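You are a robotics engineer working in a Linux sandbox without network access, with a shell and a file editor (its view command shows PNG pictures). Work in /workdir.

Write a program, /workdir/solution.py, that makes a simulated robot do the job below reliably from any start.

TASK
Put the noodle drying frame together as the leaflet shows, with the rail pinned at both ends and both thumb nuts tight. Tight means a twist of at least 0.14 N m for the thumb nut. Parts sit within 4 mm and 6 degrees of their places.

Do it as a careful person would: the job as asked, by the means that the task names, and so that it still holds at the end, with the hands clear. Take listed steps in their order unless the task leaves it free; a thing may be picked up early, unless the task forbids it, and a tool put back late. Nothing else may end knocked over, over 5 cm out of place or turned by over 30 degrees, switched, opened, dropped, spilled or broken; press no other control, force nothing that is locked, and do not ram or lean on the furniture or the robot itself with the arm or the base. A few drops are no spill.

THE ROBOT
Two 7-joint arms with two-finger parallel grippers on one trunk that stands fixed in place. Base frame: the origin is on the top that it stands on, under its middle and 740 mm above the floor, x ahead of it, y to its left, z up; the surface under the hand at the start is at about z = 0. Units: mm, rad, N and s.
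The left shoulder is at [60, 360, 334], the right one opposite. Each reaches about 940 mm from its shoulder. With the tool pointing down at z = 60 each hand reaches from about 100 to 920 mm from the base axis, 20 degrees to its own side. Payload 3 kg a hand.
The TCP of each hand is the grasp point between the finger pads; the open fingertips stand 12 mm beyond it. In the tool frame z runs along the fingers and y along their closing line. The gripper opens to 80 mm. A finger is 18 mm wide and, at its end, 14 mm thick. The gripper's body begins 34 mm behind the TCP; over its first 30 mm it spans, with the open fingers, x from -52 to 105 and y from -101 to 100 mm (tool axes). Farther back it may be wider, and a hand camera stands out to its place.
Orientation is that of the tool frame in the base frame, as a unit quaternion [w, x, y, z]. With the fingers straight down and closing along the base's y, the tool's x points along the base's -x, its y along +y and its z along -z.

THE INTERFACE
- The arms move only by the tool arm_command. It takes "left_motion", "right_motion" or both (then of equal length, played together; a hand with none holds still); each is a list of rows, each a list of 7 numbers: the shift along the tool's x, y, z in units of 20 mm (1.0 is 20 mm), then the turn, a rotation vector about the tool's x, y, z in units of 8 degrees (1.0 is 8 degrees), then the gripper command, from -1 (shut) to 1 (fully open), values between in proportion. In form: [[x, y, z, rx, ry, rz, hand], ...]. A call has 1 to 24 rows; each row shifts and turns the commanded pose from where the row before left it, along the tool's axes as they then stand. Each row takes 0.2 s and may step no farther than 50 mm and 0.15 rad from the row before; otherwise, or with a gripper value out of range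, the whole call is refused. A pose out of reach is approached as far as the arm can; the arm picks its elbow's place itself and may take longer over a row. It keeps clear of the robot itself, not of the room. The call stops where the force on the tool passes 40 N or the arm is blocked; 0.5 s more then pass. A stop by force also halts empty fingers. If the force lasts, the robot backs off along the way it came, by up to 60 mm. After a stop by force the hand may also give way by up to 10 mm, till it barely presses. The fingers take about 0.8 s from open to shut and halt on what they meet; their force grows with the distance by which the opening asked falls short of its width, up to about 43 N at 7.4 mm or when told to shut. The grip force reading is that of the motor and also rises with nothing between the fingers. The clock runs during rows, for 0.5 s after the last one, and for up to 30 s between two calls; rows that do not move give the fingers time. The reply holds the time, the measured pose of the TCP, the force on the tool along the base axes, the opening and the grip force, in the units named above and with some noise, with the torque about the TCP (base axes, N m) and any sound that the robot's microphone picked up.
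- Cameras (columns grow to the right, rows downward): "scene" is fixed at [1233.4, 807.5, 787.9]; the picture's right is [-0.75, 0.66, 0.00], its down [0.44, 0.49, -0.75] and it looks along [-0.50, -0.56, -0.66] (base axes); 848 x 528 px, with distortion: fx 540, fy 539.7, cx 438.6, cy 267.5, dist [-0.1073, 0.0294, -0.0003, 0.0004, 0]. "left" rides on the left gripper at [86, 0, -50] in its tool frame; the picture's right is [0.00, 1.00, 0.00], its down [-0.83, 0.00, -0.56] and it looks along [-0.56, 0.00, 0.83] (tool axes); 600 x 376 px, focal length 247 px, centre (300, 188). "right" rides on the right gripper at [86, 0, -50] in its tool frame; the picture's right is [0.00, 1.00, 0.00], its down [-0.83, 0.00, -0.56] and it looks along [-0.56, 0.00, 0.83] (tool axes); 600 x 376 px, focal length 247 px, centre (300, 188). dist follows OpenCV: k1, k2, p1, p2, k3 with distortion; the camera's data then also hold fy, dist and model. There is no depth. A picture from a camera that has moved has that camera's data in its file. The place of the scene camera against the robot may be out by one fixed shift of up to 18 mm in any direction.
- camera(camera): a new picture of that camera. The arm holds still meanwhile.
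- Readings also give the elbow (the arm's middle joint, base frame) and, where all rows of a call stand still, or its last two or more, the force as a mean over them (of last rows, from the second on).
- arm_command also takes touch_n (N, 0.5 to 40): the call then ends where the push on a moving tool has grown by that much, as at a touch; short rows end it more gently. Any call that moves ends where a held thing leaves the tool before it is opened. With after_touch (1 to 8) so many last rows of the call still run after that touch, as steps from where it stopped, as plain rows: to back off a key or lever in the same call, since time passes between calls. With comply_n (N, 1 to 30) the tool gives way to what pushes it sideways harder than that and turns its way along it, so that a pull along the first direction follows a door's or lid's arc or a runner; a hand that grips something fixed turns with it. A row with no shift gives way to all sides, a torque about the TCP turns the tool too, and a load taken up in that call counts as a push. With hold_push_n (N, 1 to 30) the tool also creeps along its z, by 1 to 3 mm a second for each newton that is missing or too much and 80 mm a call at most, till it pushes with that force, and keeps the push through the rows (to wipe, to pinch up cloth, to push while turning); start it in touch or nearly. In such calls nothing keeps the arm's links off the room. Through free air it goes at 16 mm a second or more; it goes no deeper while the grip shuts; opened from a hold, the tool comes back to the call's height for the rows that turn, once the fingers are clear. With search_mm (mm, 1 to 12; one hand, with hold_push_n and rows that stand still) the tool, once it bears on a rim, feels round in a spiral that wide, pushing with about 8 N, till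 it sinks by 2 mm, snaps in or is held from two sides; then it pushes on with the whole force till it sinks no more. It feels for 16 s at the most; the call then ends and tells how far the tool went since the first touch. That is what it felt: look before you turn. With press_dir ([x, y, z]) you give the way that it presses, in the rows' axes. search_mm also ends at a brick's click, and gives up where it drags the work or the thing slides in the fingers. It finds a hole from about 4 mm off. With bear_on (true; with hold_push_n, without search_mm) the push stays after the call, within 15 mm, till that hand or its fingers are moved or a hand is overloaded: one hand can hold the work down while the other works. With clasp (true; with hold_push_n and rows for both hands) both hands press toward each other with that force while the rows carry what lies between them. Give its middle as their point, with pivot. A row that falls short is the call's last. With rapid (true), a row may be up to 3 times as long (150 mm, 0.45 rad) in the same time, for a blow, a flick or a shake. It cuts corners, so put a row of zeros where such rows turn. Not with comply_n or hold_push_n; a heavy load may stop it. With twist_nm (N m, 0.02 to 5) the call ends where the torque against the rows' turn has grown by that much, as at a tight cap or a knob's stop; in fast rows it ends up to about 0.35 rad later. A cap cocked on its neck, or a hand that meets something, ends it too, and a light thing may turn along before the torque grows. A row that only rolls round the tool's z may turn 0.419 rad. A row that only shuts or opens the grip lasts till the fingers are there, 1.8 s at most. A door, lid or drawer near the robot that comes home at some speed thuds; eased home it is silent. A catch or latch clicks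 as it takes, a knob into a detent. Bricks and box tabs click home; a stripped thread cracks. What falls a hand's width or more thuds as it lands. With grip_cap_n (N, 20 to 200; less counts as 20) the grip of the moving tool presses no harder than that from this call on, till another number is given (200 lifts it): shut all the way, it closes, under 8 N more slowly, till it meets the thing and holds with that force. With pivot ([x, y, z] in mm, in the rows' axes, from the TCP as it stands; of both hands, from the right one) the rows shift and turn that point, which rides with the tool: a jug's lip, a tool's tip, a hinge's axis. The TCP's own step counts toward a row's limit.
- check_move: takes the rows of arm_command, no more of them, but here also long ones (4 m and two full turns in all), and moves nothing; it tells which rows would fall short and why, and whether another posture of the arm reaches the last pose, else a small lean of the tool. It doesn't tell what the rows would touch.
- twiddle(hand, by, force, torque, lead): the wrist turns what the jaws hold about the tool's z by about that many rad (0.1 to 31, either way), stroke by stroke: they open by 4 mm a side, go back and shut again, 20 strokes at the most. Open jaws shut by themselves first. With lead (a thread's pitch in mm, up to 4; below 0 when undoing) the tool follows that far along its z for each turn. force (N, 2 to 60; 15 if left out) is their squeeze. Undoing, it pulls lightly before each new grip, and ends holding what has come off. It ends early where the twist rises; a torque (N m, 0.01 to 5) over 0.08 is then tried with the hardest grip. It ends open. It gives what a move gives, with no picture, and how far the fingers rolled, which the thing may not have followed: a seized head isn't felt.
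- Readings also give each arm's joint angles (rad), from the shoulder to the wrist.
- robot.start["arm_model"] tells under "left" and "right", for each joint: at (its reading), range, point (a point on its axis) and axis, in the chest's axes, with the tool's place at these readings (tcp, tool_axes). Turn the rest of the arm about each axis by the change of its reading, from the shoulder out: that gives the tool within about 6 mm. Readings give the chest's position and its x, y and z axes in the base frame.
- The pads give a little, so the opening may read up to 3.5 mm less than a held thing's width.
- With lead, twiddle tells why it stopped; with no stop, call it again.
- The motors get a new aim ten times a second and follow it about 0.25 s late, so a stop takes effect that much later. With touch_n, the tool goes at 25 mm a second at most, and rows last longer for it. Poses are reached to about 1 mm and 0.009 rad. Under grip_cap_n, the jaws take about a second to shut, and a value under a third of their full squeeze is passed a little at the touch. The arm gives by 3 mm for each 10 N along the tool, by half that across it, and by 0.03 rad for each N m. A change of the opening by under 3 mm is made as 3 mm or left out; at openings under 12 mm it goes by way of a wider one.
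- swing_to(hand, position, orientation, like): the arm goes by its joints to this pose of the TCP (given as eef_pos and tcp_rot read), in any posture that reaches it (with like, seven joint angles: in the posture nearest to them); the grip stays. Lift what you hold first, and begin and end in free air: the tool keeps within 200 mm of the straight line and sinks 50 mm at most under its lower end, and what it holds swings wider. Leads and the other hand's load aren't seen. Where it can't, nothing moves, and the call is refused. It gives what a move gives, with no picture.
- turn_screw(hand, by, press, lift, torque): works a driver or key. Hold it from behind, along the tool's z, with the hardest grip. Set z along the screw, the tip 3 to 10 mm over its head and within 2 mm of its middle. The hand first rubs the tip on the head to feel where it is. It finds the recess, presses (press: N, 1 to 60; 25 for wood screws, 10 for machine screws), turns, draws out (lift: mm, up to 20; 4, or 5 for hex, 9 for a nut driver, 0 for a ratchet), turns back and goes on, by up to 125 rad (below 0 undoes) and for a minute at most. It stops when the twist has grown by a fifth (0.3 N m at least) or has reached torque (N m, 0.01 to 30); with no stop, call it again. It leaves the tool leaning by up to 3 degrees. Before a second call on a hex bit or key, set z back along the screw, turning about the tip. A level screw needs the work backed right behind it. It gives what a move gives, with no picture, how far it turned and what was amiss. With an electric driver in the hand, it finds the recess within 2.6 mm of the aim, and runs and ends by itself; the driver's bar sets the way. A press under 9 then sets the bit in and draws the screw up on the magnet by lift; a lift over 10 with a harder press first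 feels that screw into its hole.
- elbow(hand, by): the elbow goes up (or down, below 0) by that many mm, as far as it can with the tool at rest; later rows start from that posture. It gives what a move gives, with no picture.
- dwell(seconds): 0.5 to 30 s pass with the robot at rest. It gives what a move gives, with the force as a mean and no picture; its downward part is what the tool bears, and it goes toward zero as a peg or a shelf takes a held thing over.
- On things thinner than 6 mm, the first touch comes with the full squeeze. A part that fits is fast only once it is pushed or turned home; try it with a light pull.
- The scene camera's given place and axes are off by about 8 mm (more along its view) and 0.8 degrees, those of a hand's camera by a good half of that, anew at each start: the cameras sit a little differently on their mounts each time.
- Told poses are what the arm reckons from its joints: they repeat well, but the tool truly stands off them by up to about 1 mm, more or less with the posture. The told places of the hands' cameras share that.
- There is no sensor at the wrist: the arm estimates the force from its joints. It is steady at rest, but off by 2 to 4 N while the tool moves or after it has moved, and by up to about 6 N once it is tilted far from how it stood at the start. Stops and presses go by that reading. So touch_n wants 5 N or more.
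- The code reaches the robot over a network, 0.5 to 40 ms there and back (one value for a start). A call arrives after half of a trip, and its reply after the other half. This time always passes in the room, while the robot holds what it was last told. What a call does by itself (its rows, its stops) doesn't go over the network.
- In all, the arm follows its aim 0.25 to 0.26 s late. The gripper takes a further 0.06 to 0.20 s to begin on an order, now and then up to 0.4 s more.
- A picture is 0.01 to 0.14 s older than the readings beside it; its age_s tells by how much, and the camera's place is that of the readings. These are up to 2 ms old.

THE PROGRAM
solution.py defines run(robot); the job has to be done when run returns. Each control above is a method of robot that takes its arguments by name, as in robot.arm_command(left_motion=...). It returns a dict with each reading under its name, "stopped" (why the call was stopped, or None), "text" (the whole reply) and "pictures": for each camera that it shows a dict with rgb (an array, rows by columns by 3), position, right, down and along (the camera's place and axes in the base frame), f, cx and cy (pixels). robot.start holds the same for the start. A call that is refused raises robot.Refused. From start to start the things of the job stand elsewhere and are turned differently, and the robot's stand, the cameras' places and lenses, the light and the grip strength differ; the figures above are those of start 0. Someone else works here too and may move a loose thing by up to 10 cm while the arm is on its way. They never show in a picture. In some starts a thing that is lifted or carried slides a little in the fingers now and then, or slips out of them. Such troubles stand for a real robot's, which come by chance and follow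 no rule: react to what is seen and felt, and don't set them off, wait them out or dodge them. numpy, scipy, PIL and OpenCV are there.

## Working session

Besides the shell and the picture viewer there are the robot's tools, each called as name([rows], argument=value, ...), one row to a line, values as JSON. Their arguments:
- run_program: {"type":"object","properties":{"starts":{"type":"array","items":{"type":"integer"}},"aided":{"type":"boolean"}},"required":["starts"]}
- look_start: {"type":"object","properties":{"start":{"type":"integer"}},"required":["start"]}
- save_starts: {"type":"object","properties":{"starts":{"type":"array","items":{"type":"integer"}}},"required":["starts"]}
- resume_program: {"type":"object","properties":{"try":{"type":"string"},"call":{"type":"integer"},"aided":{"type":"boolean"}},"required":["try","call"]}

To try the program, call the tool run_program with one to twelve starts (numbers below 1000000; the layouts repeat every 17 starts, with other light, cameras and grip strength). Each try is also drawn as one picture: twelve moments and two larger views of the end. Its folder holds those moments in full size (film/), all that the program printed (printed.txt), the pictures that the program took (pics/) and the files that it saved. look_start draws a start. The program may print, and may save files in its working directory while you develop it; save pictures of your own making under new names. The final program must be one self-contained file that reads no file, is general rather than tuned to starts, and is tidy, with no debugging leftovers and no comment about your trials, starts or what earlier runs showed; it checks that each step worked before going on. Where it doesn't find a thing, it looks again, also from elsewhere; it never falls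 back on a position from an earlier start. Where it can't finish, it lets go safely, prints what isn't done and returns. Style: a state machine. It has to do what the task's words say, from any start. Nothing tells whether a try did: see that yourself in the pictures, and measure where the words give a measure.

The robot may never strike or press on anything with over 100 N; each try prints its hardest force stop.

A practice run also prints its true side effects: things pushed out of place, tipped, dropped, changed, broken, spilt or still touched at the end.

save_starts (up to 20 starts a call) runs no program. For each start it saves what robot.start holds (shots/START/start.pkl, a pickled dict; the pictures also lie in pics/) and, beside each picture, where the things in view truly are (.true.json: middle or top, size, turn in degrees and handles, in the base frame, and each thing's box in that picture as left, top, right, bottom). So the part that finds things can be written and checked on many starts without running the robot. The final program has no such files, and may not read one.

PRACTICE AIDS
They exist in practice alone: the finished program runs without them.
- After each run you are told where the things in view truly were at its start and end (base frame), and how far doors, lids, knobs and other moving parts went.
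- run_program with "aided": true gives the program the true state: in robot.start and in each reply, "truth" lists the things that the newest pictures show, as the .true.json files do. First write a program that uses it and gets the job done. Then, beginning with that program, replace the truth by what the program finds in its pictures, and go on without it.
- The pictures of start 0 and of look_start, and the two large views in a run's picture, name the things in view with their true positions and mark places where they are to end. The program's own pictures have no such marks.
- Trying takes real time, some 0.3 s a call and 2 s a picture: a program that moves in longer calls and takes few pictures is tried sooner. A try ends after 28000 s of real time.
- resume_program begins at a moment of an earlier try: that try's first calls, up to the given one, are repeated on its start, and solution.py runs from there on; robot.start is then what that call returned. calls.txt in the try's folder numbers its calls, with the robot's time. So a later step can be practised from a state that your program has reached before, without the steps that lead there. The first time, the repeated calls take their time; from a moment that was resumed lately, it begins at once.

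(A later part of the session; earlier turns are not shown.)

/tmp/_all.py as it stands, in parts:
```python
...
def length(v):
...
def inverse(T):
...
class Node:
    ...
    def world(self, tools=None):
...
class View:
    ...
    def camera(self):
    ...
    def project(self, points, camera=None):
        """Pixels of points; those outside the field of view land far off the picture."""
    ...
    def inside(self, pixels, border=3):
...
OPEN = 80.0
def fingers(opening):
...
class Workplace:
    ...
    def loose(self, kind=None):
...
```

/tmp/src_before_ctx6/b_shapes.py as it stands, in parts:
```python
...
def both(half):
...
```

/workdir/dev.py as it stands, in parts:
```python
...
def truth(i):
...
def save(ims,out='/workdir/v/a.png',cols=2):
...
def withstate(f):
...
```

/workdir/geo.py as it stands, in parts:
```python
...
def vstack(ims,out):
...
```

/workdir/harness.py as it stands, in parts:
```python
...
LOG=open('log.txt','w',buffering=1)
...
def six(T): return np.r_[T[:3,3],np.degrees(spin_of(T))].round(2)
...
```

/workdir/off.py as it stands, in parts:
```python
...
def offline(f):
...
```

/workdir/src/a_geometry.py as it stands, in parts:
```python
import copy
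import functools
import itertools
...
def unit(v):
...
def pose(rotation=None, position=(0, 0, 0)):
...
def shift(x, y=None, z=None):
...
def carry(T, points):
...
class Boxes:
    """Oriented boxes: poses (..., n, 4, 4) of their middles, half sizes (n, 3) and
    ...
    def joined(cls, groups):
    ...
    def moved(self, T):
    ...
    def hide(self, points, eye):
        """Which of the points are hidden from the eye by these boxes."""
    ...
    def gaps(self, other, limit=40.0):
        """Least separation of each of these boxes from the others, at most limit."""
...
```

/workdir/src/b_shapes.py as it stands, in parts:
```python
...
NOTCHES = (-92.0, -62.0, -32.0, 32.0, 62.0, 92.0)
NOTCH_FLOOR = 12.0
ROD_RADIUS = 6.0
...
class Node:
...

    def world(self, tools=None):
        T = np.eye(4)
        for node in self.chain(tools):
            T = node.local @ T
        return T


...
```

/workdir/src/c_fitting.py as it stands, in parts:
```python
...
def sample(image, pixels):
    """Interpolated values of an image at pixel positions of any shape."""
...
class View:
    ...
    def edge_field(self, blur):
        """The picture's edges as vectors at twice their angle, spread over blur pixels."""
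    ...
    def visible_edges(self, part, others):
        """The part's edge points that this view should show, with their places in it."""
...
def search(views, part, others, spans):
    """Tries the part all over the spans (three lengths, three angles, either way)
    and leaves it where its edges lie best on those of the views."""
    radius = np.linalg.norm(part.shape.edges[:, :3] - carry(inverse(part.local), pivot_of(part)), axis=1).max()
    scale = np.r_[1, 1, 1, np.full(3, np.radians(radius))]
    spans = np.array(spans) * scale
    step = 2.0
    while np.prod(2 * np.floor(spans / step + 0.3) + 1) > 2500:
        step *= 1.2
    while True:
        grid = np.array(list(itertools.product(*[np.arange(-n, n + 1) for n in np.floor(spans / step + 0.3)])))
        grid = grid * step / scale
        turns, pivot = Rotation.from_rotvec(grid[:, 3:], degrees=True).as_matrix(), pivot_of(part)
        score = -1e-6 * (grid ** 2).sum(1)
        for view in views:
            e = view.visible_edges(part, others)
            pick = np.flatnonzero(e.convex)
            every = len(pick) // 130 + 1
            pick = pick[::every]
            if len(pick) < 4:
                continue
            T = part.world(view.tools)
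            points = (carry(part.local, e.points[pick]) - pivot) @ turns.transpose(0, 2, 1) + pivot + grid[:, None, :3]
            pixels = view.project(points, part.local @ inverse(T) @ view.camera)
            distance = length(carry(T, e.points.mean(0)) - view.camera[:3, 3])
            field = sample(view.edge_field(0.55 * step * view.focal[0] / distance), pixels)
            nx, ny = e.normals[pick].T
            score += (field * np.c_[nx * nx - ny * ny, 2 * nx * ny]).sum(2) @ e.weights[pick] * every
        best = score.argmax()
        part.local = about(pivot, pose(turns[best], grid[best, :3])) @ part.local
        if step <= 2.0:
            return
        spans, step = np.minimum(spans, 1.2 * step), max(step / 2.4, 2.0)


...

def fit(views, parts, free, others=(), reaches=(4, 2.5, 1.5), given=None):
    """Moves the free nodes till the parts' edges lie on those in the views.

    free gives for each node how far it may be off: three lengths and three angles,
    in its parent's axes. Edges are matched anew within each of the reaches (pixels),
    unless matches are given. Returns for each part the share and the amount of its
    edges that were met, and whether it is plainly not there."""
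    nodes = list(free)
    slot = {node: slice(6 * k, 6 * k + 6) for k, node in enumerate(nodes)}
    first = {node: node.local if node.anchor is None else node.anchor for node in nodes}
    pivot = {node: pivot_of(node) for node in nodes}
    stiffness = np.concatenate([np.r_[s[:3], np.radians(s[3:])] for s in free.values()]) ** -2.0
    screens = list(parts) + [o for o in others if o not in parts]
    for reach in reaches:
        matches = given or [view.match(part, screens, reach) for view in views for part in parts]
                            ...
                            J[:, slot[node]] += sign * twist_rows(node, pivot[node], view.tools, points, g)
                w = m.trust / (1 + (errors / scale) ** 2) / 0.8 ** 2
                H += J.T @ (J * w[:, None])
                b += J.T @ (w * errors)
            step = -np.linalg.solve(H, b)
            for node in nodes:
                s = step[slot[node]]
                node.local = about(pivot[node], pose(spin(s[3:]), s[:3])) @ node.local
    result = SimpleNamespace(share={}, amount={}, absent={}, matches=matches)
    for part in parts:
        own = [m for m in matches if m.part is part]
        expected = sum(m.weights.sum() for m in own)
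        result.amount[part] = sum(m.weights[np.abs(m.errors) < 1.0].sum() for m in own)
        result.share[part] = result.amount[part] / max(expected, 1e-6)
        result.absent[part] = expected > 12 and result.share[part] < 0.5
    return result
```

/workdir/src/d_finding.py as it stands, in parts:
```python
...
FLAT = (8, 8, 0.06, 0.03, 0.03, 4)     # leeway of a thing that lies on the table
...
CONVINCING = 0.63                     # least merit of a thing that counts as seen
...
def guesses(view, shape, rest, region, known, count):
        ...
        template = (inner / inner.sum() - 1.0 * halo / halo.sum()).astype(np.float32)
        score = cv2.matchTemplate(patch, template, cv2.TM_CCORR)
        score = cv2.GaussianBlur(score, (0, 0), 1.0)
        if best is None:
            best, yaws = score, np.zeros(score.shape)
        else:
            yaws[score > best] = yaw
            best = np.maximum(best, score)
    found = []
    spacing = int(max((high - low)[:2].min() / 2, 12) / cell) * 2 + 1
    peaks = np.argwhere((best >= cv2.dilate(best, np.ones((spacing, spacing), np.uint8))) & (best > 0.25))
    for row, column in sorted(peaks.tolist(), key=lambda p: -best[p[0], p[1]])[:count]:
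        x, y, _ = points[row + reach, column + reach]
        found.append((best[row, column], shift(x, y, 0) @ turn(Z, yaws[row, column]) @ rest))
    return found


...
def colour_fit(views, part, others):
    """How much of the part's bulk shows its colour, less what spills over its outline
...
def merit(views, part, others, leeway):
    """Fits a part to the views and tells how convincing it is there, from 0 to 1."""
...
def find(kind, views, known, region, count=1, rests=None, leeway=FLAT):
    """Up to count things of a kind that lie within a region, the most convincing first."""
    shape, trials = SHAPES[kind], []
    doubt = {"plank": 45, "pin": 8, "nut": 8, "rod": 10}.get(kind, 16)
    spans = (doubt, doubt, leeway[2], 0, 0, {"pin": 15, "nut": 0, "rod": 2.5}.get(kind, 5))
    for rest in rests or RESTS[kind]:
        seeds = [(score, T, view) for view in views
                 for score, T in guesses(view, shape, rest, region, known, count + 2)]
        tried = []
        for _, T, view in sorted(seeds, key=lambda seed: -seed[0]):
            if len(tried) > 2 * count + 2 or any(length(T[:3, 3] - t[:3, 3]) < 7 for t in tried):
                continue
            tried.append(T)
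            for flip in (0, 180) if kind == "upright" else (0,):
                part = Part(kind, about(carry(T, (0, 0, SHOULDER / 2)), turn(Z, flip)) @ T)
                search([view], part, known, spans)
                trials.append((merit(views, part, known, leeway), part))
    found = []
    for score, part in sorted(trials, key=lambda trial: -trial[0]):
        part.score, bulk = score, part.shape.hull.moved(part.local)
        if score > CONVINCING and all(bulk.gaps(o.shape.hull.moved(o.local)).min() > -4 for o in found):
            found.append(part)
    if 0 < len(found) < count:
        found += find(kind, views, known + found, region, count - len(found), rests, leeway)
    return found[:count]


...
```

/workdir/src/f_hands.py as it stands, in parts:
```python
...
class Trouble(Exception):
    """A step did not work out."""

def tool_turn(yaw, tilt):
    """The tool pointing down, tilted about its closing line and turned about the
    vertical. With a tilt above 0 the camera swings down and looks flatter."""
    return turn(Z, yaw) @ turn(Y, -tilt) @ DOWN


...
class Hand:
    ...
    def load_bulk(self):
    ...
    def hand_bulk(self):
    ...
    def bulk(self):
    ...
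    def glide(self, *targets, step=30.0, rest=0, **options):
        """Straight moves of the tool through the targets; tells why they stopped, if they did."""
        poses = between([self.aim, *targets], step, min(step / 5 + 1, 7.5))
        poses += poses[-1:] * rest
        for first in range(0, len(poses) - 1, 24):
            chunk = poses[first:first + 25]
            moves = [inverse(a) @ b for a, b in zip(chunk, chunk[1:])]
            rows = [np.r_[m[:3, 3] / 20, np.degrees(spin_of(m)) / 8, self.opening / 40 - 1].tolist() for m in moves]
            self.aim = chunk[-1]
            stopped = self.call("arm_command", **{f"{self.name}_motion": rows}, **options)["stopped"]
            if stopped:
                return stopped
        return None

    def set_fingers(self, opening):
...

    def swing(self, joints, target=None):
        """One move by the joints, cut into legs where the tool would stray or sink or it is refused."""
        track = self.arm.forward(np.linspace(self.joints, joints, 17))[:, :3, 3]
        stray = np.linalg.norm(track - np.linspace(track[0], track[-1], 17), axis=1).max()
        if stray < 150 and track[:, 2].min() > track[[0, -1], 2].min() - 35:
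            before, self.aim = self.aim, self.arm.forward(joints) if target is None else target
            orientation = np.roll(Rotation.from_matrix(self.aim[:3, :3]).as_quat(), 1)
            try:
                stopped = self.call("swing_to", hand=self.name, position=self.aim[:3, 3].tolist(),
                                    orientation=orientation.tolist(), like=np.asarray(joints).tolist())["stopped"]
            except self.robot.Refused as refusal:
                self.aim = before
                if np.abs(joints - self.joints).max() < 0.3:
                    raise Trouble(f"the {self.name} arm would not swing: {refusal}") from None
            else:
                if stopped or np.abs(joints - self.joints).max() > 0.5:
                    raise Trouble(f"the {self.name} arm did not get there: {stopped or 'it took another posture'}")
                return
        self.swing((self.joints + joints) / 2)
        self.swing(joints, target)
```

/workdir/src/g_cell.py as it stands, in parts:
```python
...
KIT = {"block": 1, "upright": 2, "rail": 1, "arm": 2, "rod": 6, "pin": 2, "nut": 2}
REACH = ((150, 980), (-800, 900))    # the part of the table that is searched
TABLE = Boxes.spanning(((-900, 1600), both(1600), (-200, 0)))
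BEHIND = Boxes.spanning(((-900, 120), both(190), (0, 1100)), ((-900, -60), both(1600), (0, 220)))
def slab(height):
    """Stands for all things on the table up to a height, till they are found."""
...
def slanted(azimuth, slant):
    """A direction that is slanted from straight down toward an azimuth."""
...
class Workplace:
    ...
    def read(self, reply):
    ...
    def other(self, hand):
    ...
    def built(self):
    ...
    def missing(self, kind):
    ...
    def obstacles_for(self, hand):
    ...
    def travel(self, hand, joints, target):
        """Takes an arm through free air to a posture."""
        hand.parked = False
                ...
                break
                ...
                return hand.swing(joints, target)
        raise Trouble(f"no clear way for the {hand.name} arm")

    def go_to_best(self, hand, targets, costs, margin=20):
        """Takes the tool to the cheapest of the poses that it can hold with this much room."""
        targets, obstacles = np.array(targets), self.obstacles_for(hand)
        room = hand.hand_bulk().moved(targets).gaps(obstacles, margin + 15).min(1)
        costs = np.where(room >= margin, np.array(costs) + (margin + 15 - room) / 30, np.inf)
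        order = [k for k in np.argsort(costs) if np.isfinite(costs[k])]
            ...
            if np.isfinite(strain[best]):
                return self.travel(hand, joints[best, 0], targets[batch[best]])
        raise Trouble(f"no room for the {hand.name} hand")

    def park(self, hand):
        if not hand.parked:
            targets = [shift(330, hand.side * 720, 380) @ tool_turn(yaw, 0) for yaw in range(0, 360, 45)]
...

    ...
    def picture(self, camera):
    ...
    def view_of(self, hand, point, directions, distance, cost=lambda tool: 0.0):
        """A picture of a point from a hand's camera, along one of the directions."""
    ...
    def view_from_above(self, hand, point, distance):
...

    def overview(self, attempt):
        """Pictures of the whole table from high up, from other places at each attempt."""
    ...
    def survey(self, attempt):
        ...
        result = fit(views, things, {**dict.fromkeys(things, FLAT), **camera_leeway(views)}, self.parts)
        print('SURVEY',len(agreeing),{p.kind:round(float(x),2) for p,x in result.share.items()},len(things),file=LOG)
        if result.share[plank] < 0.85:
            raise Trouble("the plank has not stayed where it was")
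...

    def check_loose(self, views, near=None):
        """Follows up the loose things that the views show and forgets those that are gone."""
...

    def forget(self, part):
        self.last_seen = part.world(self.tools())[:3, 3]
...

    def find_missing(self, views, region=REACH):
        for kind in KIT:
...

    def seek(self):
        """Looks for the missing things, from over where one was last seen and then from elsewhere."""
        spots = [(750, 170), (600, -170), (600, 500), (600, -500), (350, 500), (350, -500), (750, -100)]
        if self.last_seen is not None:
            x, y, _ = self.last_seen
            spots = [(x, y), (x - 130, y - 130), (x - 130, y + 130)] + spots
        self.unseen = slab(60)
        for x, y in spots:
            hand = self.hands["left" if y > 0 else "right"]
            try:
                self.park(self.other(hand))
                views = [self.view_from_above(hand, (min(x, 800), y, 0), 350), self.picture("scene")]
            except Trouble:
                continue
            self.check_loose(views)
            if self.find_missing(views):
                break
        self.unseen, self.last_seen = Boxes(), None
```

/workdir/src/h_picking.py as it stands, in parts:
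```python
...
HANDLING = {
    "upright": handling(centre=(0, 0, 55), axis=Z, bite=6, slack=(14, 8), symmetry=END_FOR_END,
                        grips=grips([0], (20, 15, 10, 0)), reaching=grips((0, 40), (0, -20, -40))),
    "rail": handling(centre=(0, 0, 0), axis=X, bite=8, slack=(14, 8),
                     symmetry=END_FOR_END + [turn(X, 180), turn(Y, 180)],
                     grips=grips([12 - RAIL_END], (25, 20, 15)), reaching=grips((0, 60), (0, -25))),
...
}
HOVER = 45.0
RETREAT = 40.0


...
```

View /workdir/v/a.png

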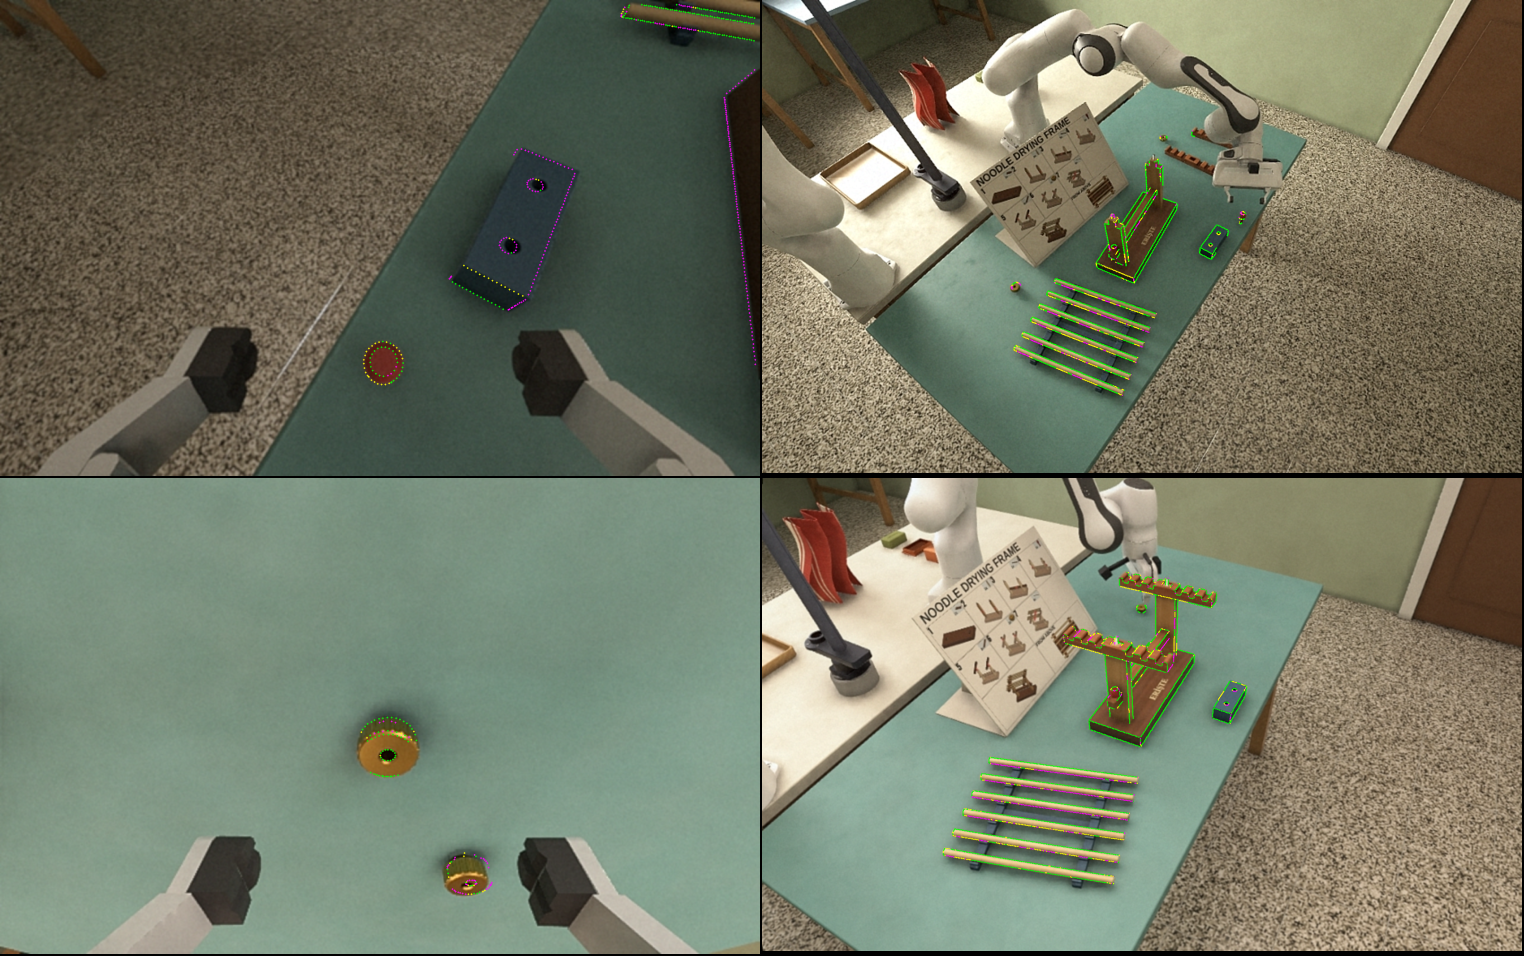

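```bash
cd /workdir && python3 - <<'E'
from off import *
w=offline('runs/025_start0/ck_04.pkl')
for p in w.parts:
    if p.kind in('pin','block','nut','plank'): print(p.kind,six(p.world()),p.parent is not None)
b=[p for p in w.parts if p.kind=='block'][0]
for p in w.loose('pin'): T=inverse(b.local)@p.local; print('rel',T[:3,3],T[:3,2])
ims=[]
for f in sorted(glob.glob('runs/025_start0/v0*.pkl'))[1:12]:
    v,P=withstate(f); q=v.project(w.loose('pin')[0].local[:3,3]); d=length(v.camera[:3,3]-w.loose('pin')[0].local[:3,3])
    if v.inside(q,45) and d<520:
        x,y=q.astype(int); ims.append(cv2.resize(v.rgb[y-45:y+45,x-45:x+45],None,fx=4,fy=4,interpolation=cv2.INTER_CUBIC))
save(ims[:4],cols=4); print(len(ims))
for i in range(17):
    try: print(i,[(t['centre'],t.get('tilt')) for t in truth(i) if t['name'].endswith('pin')],[(t['centre'],t['yaw']) for t in truth(i) if 'block' in t['name']])
    except Exception as e: print(i,e)
E
```

```text
plank [641.94 119.19   0.36   0.01  -0.    83.99] False
block [825.48 169.9    0.13   0.     0.    89.95] False
pin [657.07 253.01 106.64  -0.7    0.56 -96.16] True
pin [783.76 142.78   8.99 -97.41  45.6   97.41] False
nut [438. 640.   0.   0.   0.   0.] False
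nut [510. 460.   0.   0.   0.   0.] False
rel [-27.17  41.7    8.86] [ 0.77  0.64 -0.  ]
6
0 [([787.0, 139.0, 9.0], 90), ([833.0, 271.0, 24.0], 0)] []
1 [([831.0, 294.0, 24.0], 0), ([844.0, 123.0, 24.0], 0)] []
2 [([817.0, 202.0, 26.0], 0), ([850.0, 311.0, 24.0], 0)] []
3 [([807.0, 256.0, 24.0], 0), ([811.0, 72.0, 24.0], 0)] []
4 [([519.0, 45.0, 24.0], 0), ([598.0, 114.0, 24.0], 0)] []
5 [([777.0, 270.0, 24.0], 0), ([879.0, 316.0, 24.0], 0)] []
6 [([813.0, 303.0, 24.0], 0), ([860.0, 127.0, 24.0], 0)] []
7 [([834.0, 284.0, 26.0], 0), ([850.0, 431.0, 24.0], 0)] []
8 [([832.0, 237.0, 24.0], 0), ([858.0, 438.0, 24.0], 0)] []
9 [([793.0, 221.0, 24.0], 0), ([829.0, 216.0, 26.0], 0)] []
10 [([834.0, 208.0, 24.0], 0), ([871.0, 313.0, 24.0], 0)] []
11 [([787.0, 290.0, 24.0], 0), ([849.0, 233.0, 26.0], 4)] []
12 [([777.0, 228.0, 24.0], 0), ([856.0, 272.0, 26.0], 0)] []
13 [([752.0, 237.0, 24.0], 0), ([757.0, 119.0, 24.0], 0)] []
14 [([751.0, 210.0, 24.0], 0), ([885.0, 132.0, 24.0], 0)] []
15 [([801.0, 123.0, 26.0], 3), ([832.0, 279.0, 24.0], 0)] []
16 [([787.0, 90.0, 24.0], 0), ([803.0, 301.0, 24.0], 0)] []
```

View /workdir/v/a.png

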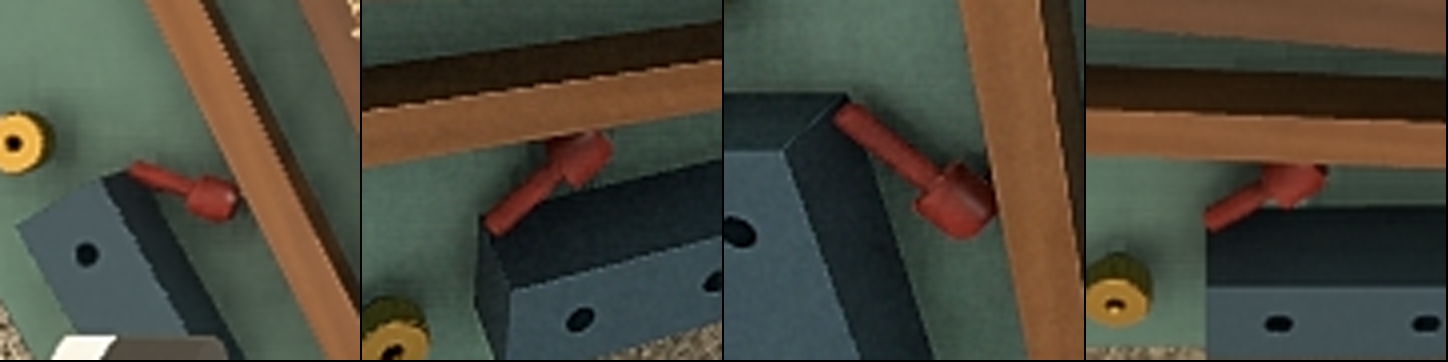

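```bash
cd /workdir && grep -h -i -B1 -A6 "twiddle" runs/025_start10/calls.txt | tail -12 | cut -c1-250; grep -h -A3 "twidd" runs/025_start10/log.txt | grep -v -e camera -e '^--' -e "= v" | cut -c1-260 | sed -n 1,24p; ls runs/025_start10 | grep -v '^v[0-9]' | head -30
```

```text
395 903.8 s camera
396 909.3 s arm_command
397 914.6 s arm_command
398 920.0 s arm_command
399 921.7 s arm_command
400 936.5 s twiddle
401 936.5 s camera
402 938.0 s arm_command
403 948.8 s arm_command
404 950.5 s swing_to
405 951.7 s swing_to
406 951.7 s camera
#338 t=499.4 twidd l [643.5, 157.5, 240.3] F[-1.3, -2.5, 1.8] gap 36.0 {'by': 12.57, 'lead': 1.0, 'torque': 0.22} 
     fingers rolled: 12.566 | strokes: 5
#345 t=566.9 twidd l [642.8, 158.9, 238.6] F[-1.2, -0.5, -1.0] gap 36.0 {'by': 12.57, 'lead': 1.0, 'torque': 0.22} 
     fingers rolled: 12.566 | strokes: 5
#352 t=651.8 twidd l [642.3, 159.5, 236.4] F[-0.3, -0.5, 0.9] gap 38.1 {'by': 12.57, 'lead': 1.0, 'torque': 0.22} 
     fingers rolled: 12.566 | strokes: 6
#358 t=684.8 twidd l [642.5, 159.2, 236.4] F[-1.4, -0.2, -0.4] gap 38.1 {'by': 12.57, 'lead': 1.0, 'torque': 0.22} STOP the twist at the wrist rose to the
     fingers rolled: 0.803 | strokes: 2
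#361 t=697.1 twidd l [645.1, 158.3, 236.0] F[-1.7, -2.4, 0.9] gap 36.0 {'by': 12.57, 'lead': 1.0, 'torque': 0.22} STOP the twist at the wrist rose to the
     fingers rolled: 0.035 | strokes: 2
#380 t=760.0 twidd l [635.7, 386.8, 240.6] F[0.3, 0.3, -0.4] gap 37.8 {'by': 12.57, 'lead': 1.0, 'torque': 0.22} 
     fingers rolled: 12.566 | strokes: 5
#387 t=828.2 twidd l [634.0, 388.5, 238.4] F[-2.0, -1.3, -0.4] gap 38.1 {'by': 12.57, 'lead': 1.0, 'torque': 0.22} 
     fingers rolled: 12.566 | strokes: 5
#394 t=903.8 twidd l [634.5, 388.1, 237.0] F[-1.4, -1.9, -0.2] gap 36.2 {'by': 12.57, 'lead': 1.0, 'torque': 0.22} STOP the twist at the wrist rose to the
     fingers rolled: 12.095 | strokes: 6
#400 t=936.5 twidd l [634.7, 387.1, 236.9] F[-1.3, -0.1, 1.7] gap 38.1 {'by': 12.57, 'lead': 1.0, 'torque': 0.22} STOP the twist at the wrist rose to the
     fingers rolled: 0.681 | strokes: 2
calls.txt
ck_00.pkl
ck_01.pkl
ck_02.pkl
ck_03.pkl
ck_04.pkl
ck_05.pkl
ck_06.pkl
ck_07.pkl
ck_08.pkl
ck_09.pkl
ck_10.pkl
ck_11.pkl
ck_12.pkl
ck_13.pkl
ck_14.pkl
ck_15.pkl
film
film.png
log.txt
pics
printed.txt
solution.py
```

```bash
cd /workdir && cp -r src /tmp/src_before_ctx7 && python3 - <<'E'
import re
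def sub(f,a,b,n=1):
    s=open('src/'+f).read()
    assert s.count(a)>=1,(f,a)
    if n: assert s.count(a)==n,(f,a,s.count(a))
    open('src/'+f,'w').write(s.replace(a,b))

# ---- shapes
sub('b_shapes.py','NOTCH_FLOOR = 12.0','NOTCH_FLOOR = 12.7')
sub('b_shapes.py','''    def world(self, tools=None):''','''    def rides_on(self, other):
        return isinstance(self.parent, Node) and (self.parent is other or self.parent.rides_on(other))

    def world(self, tools=None):''')

# ---- fitting
sub('c_fitting.py','''    """Tries the part all over the spans (three lengths, three angles, either way)
    and leaves it where its edges lie best on those of the views."""
''','''    """Tries the part, with all that rides on it, all over the spans (three lengths, three
    angles, either way) and leaves it where its edges lie best on those of the views."""
    group = [part] + [other for other in others if other.rides_on(part)]
''')
sub('c_fitting.py','''            e = view.visible_edges(part, others)
            pick = np.flatnonzero(e.convex)
            every = len(pick) // 130 + 1
            pick = pick[::every]
            if len(pick) < 4:
                continue
            T = part.world(view.tools)
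            points = (carry(part.local, e.points[pick]) - pivot) @ turns.transpose(0, 2, 1) + pivot + grid[:, None, :3]
            pixels = view.project(points, part.local @ inverse(T) @ view.camera)
            distance = length(carry(T, e.points.mean(0)) - view.camera[:3, 3])
            field = sample(view.edge_field(0.55 * step * view.focal[0] / distance), pixels)
            nx, ny = e.normals[pick].T
            score += (field * np.c_[nx * nx - ny * ny, 2 * nx * ny]).sum(2) @ e.weights[pick] * every
''','''            to_parent, edges = part.local @ inverse(part.world(view.tools)), []
            for member in group:
                e = view.visible_edges(member, [part, *others])
                edges.append(np.c_[carry(to_parent @ member.world(view.tools), e.points), e.normals, e.weights][e.convex])
            edges = np.vstack(edges)
            if len(edges) < 4:
                continue
            every, camera = len(edges) // 130 + 1, to_parent @ view.camera
            points, (nx, ny, weights) = edges[::every, :3], edges[::every, 3:].T
            pixels = view.project((points - pivot) @ turns.transpose(0, 2, 1) + pivot + grid[:, None, :3], camera)
            distance = length(points.mean(0) - camera[:3, 3])
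            field = sample(view.edge_field(0.55 * step * view.focal[0] / distance), pixels)
            score += (field * np.c_[nx * nx - ny * ny, 2 * nx * ny]).sum(2) @ weights * every
''')
sub('c_fitting.py','''def fit(views, parts, free''','''class Agreement:
    """How much of the parts' edges a fit has met in the pictures."""

    def __init__(self, matches):
        self.matches = matches

    def expected(self, *parts):
        return sum(m.weights.sum() for m in self.matches if m.part in parts)

    def amount(self, *parts):
        return sum(m.weights[np.abs(m.errors) < 1.0].sum() for m in self.matches if m.part in parts)

    def share(self, *parts):
        return self.amount(*parts) / max(self.expected(*parts), 1e-6)

    def under(self, share, *parts):
        """Whether the parts should show well and less than this share of them does."""
        return self.expected(*parts) > 12 and self.share(*parts) < share


def fit(views, parts, free''')
sub('c_fitting.py','''    unless matches are given. Returns for each part the share and the amount of its
    edges that were met, and whether it is plainly not there."""''','''    unless matches are given."""''')
s=open('src/c_fitting.py').read()
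s=s[:s.index('    result = SimpleNamespace(share={}')]+'    return Agreement(matches)\n'
open('src/c_fitting.py','w').write(s)
for f in ('d_finding.py','g_cell.py','h_picking.py','i_joining.py'):
    s=open('src/'+f).read()
    s=re.sub(r'\.(share|amount)\[([\w.]+)\]',r'.\1(\2)',s)
    s=re.sub(r'\.absent\[([\w.]+)\]',r'.under(0.5, \1)',s)
    open('src/'+f,'w').write(s)

# ---- finding
sub('d_finding.py','''    """Up to count things of a kind that lie within a region, the most convincing first."""''','''    """Up to count things of a kind that the hands' cameras show within a region, the most convincing first."""''')
sub('d_finding.py','''        seeds = [(score, T, view) for view in views
''','''        seeds = [(score, T, view) for view in views if view.mount.parent
''')
sub('d_finding.py','''    found = []
    for score, part in sorted(trials, key=lambda trial: -trial[0]):
        part.score, bulk = score, part.shape.hull.moved(part.local)
        if score > CONVINCING and all(bulk.gaps(o.shape.hull.moved(o.local)).min() > -4 for o in found):
            found.append(part)
''','''    found, solid = [], [other for other in known if (kind, other.kind) != ("pin", "block")]
    for score, part in sorted(trials, key=lambda trial: -trial[0]):
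        part.score = score
        taken = Boxes.joined([other.shape.solid.moved(other.world(views[0].tools)) for other in solid + found])
        if score > CONVINCING and shape.solid.moved(part.local).gaps(taken).min() > -4:
            found.append(part)
''')

# ---- hands
sub('f_hands.py','''def tool_turn(''','''class NoRoom(Trouble):
    """An arm has no way to where it is wanted."""


def tool_turn(''')
sub('f_hands.py','''            if stopped:
                return stopped
        return None''','''            if stopped or self.aim is not chunk[-1]:
                return stopped or "the arm fell short"
        return None''')

# ---- cell
sub('g_cell.py','raise Trouble(f"no clear way','raise NoRoom(f"no clear way')
sub('g_cell.py','raise Trouble(f"no room for','raise NoRoom(f"no room for')
sub('g_cell.py','''        """Takes the tool to the cheapest of the poses that it can hold with this much room."""
        targets, obstacles = np.array(targets), self.obstacles_for(hand)
        room = hand.hand_bulk().moved(targets).gaps(obstacles, margin + 15).min(1)
''','''        """Takes the tool to the cheapest of the poses that leave it this much room, and opens empty fingers."""
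        targets, obstacles = np.array(targets), self.obstacles_for(hand)
        room = hand.arm.hand_bulk(OPEN, hand.load_bulk()).moved(targets).gaps(obstacles, margin + 15).min(1)
''')
sub('g_cell.py','''                return self.travel(hand, joints[best, 0], targets[batch[best]])
''','''                self.travel(hand, joints[best, 0], targets[batch[best]])
                if not hand.load:
                    hand.open()
                return
''')
sub('f_hands.py','''    def swing(self,''','''    def open(self):
        if self.opening < OPEN - 1:
            self.set_fingers(OPEN)

    def swing(self,''')
sub('g_cell.py','''    def park(self, hand):''','''    def back_off(self, hand):
        """Draws a hand back or up, whichever gives it more room, if it needs any."""
        targets = np.array([hand.aim, hand.aim @ shift(0, 0, -RETREAT), shift(0, 0, RETREAT) @ hand.aim])
        room = hand.hand_bulk().moved(targets).gaps(self.obstacles_for(hand), 60).min(1)
        hand.glide(targets[room.argmax()], step=12, touch_n=20, rest=1)

    def park(self, hand):''')
sub('g_cell.py','''TABLE = Boxes''','''HOVER = 45.0                         # height over a thing at which the hand stands by
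RETREAT = 40.0                       # how far the hand draws back from a thing
TABLE = Boxes''')
sub('h_picking.py','''HOVER = 45.0
RETREAT = 40.0
''','')
sub('g_cell.py','''    def overview(self, attempt):''','''    def cameras(self):
        """The cameras that stand near the work."""
        return [name for name, hand in self.hands.items() if not hand.parked] + ["scene"]

    def watch(self, hand, points, tools):
        """Has the other hand look at points from the side, if it can keep clear of these poses of the hand."""
        watcher, middle = self.other(hand), points.mean(0)
        screens = Boxes.joined([hand.bulk()] + [p.shape.solid.moved(p.world()) for p in self.built()])

        def cost(tool):
            eye = (tool @ watcher.mount.local)[:3, 3]
            return 8 * screens.hide(points, eye).mean() + 3 * (1 - abs(unit(eye - middle) @ hand.pose[:3, 1]))

        self.unseen = Boxes.joined([hand.hand_bulk().moved(tool) for tool in tools])
        with contextlib.suppress(NoRoom):
            self.view_of(watcher, middle, [slanted(azimuth, slant) for azimuth in range(0, 360, 20)
                                           for slant in (50, 70)], 210, cost)
        self.unseen = Boxes()

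    def overview(self, attempt):''')
sub('a_geometry.py','import copy\n','import contextlib\nimport copy\n')
sub('g_cell.py','''        print('SURVEY',len(agreeing),{p.kind:round(float(x),2) for p,x in result.share.items()},len(things),file=LOG)
''','''        print('SURVEY',len(agreeing),shares(result),len(things),file=LOG)
''')
s=open('src/g_cell.py').read()
a=s.index('    def check_loose'); b=s.index('    def forget')
s=s[:a]+'''    def still_there(self, views, part):
        """Whether a loose thing lies where it did; close views follow it if it has crept."""
        close, before = [view for view in views if view.mount.parent], part.local
        if colour_fit(close, part, self.parts)[1] < 0.45:
            colour, shown = colour_fit(views, part, self.parts)
            return shown < 0.6 or colour > 0.15
        if merit(views, part, self.parts, (2, 2, 0.3, 0.1, 0.1, 1.5)) > 0.5:
            part.local = before
            return True
        part.local = before
        search(views, part, self.parts, (7, 7, 0, 0, 0, 3))
        print('LOOSE',part.kind,six(before),six(part.local),file=LOG)
        return merit(views, part, self.parts, FLAT) > CONVINCING

    def check_loose(self, views, near=None):
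        """Forgets the loose things that the views show to be gone, and tells which they are."""
        gone = [part for part in self.loose() if (near is None or length((part.local[:3, 3] - near)[:2]) < 330)
                and not self.still_there(views, part)]
        for part in gone:
            print('GONE',part.kind,six(part.local),file=LOG)
            self.forget(part)
        return gone

'''+s[b:]
a=s.index('    def find_missing')
s=s[:a]+'''    def seek(self):
        """Looks for the missing things, from over where one was last seen and then from elsewhere."""
        spots = [(750, 170), (600, -170), (600, 500), (600, -500), (350, 500), (350, -500), (750, -100)]
        if self.last_seen is not None:
            x, y, _ = self.last_seen
            spots = [(x, y), (x - 130, y - 130), (x - 130, y + 130)] + spots
        self.unseen = slab(60)
        for x, y in spots:
            hand, views = self.hands["left" if y > 0 else "right"], []
            for aside in both(60):
                with contextlib.suppress(NoRoom):
                    self.park(self.other(hand))
                    views.append(self.view_from_above(hand, (min(x, 800), y + aside, 0), 330))
            views.append(self.picture("scene"))
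            self.check_loose(views)
            for kind in filter(self.missing, KIT):
                self.parts += find(kind, views, self.parts, REACH, self.missing(kind))
            print('SEEK',x,y,[(p.kind,six(p.local).tolist(),round(p.score,2)) for p in self.parts[-2:] if hasattr(p,'score')],list(filter(self.missing, KIT)),file=LOG)
            if not any(self.missing(kind) for kind in HANDLING):
                break
        self.unseen, self.last_seen = Boxes(), None
'''
open('src/g_cell.py','w').write(s)
E
grep -n "share\|amount" src/d_finding.py src/g_cell.py | head -20
```

```text
src/d_finding.py:149:        if result.share(seen) > 0.8 and result.amount(seen) > 35:
src/d_finding.py:156:    (0 to 1), and the largest share of the part that one view shows."""
src/d_finding.py:179:    share = fit(views, [part], {part: leeway}, others).share(part)
src/d_finding.py:180:    return float(np.sqrt(share * colour_fit(views, part, others)[0]))
src/d_finding.py:222:        if result.share(seen) > 0.7:
src/g_cell.py:211:        print('SURVEY',len(agreeing),shares(result),len(things),file=LOG)
src/g_cell.py:212:        if result.share(plank) < 0.85:
```

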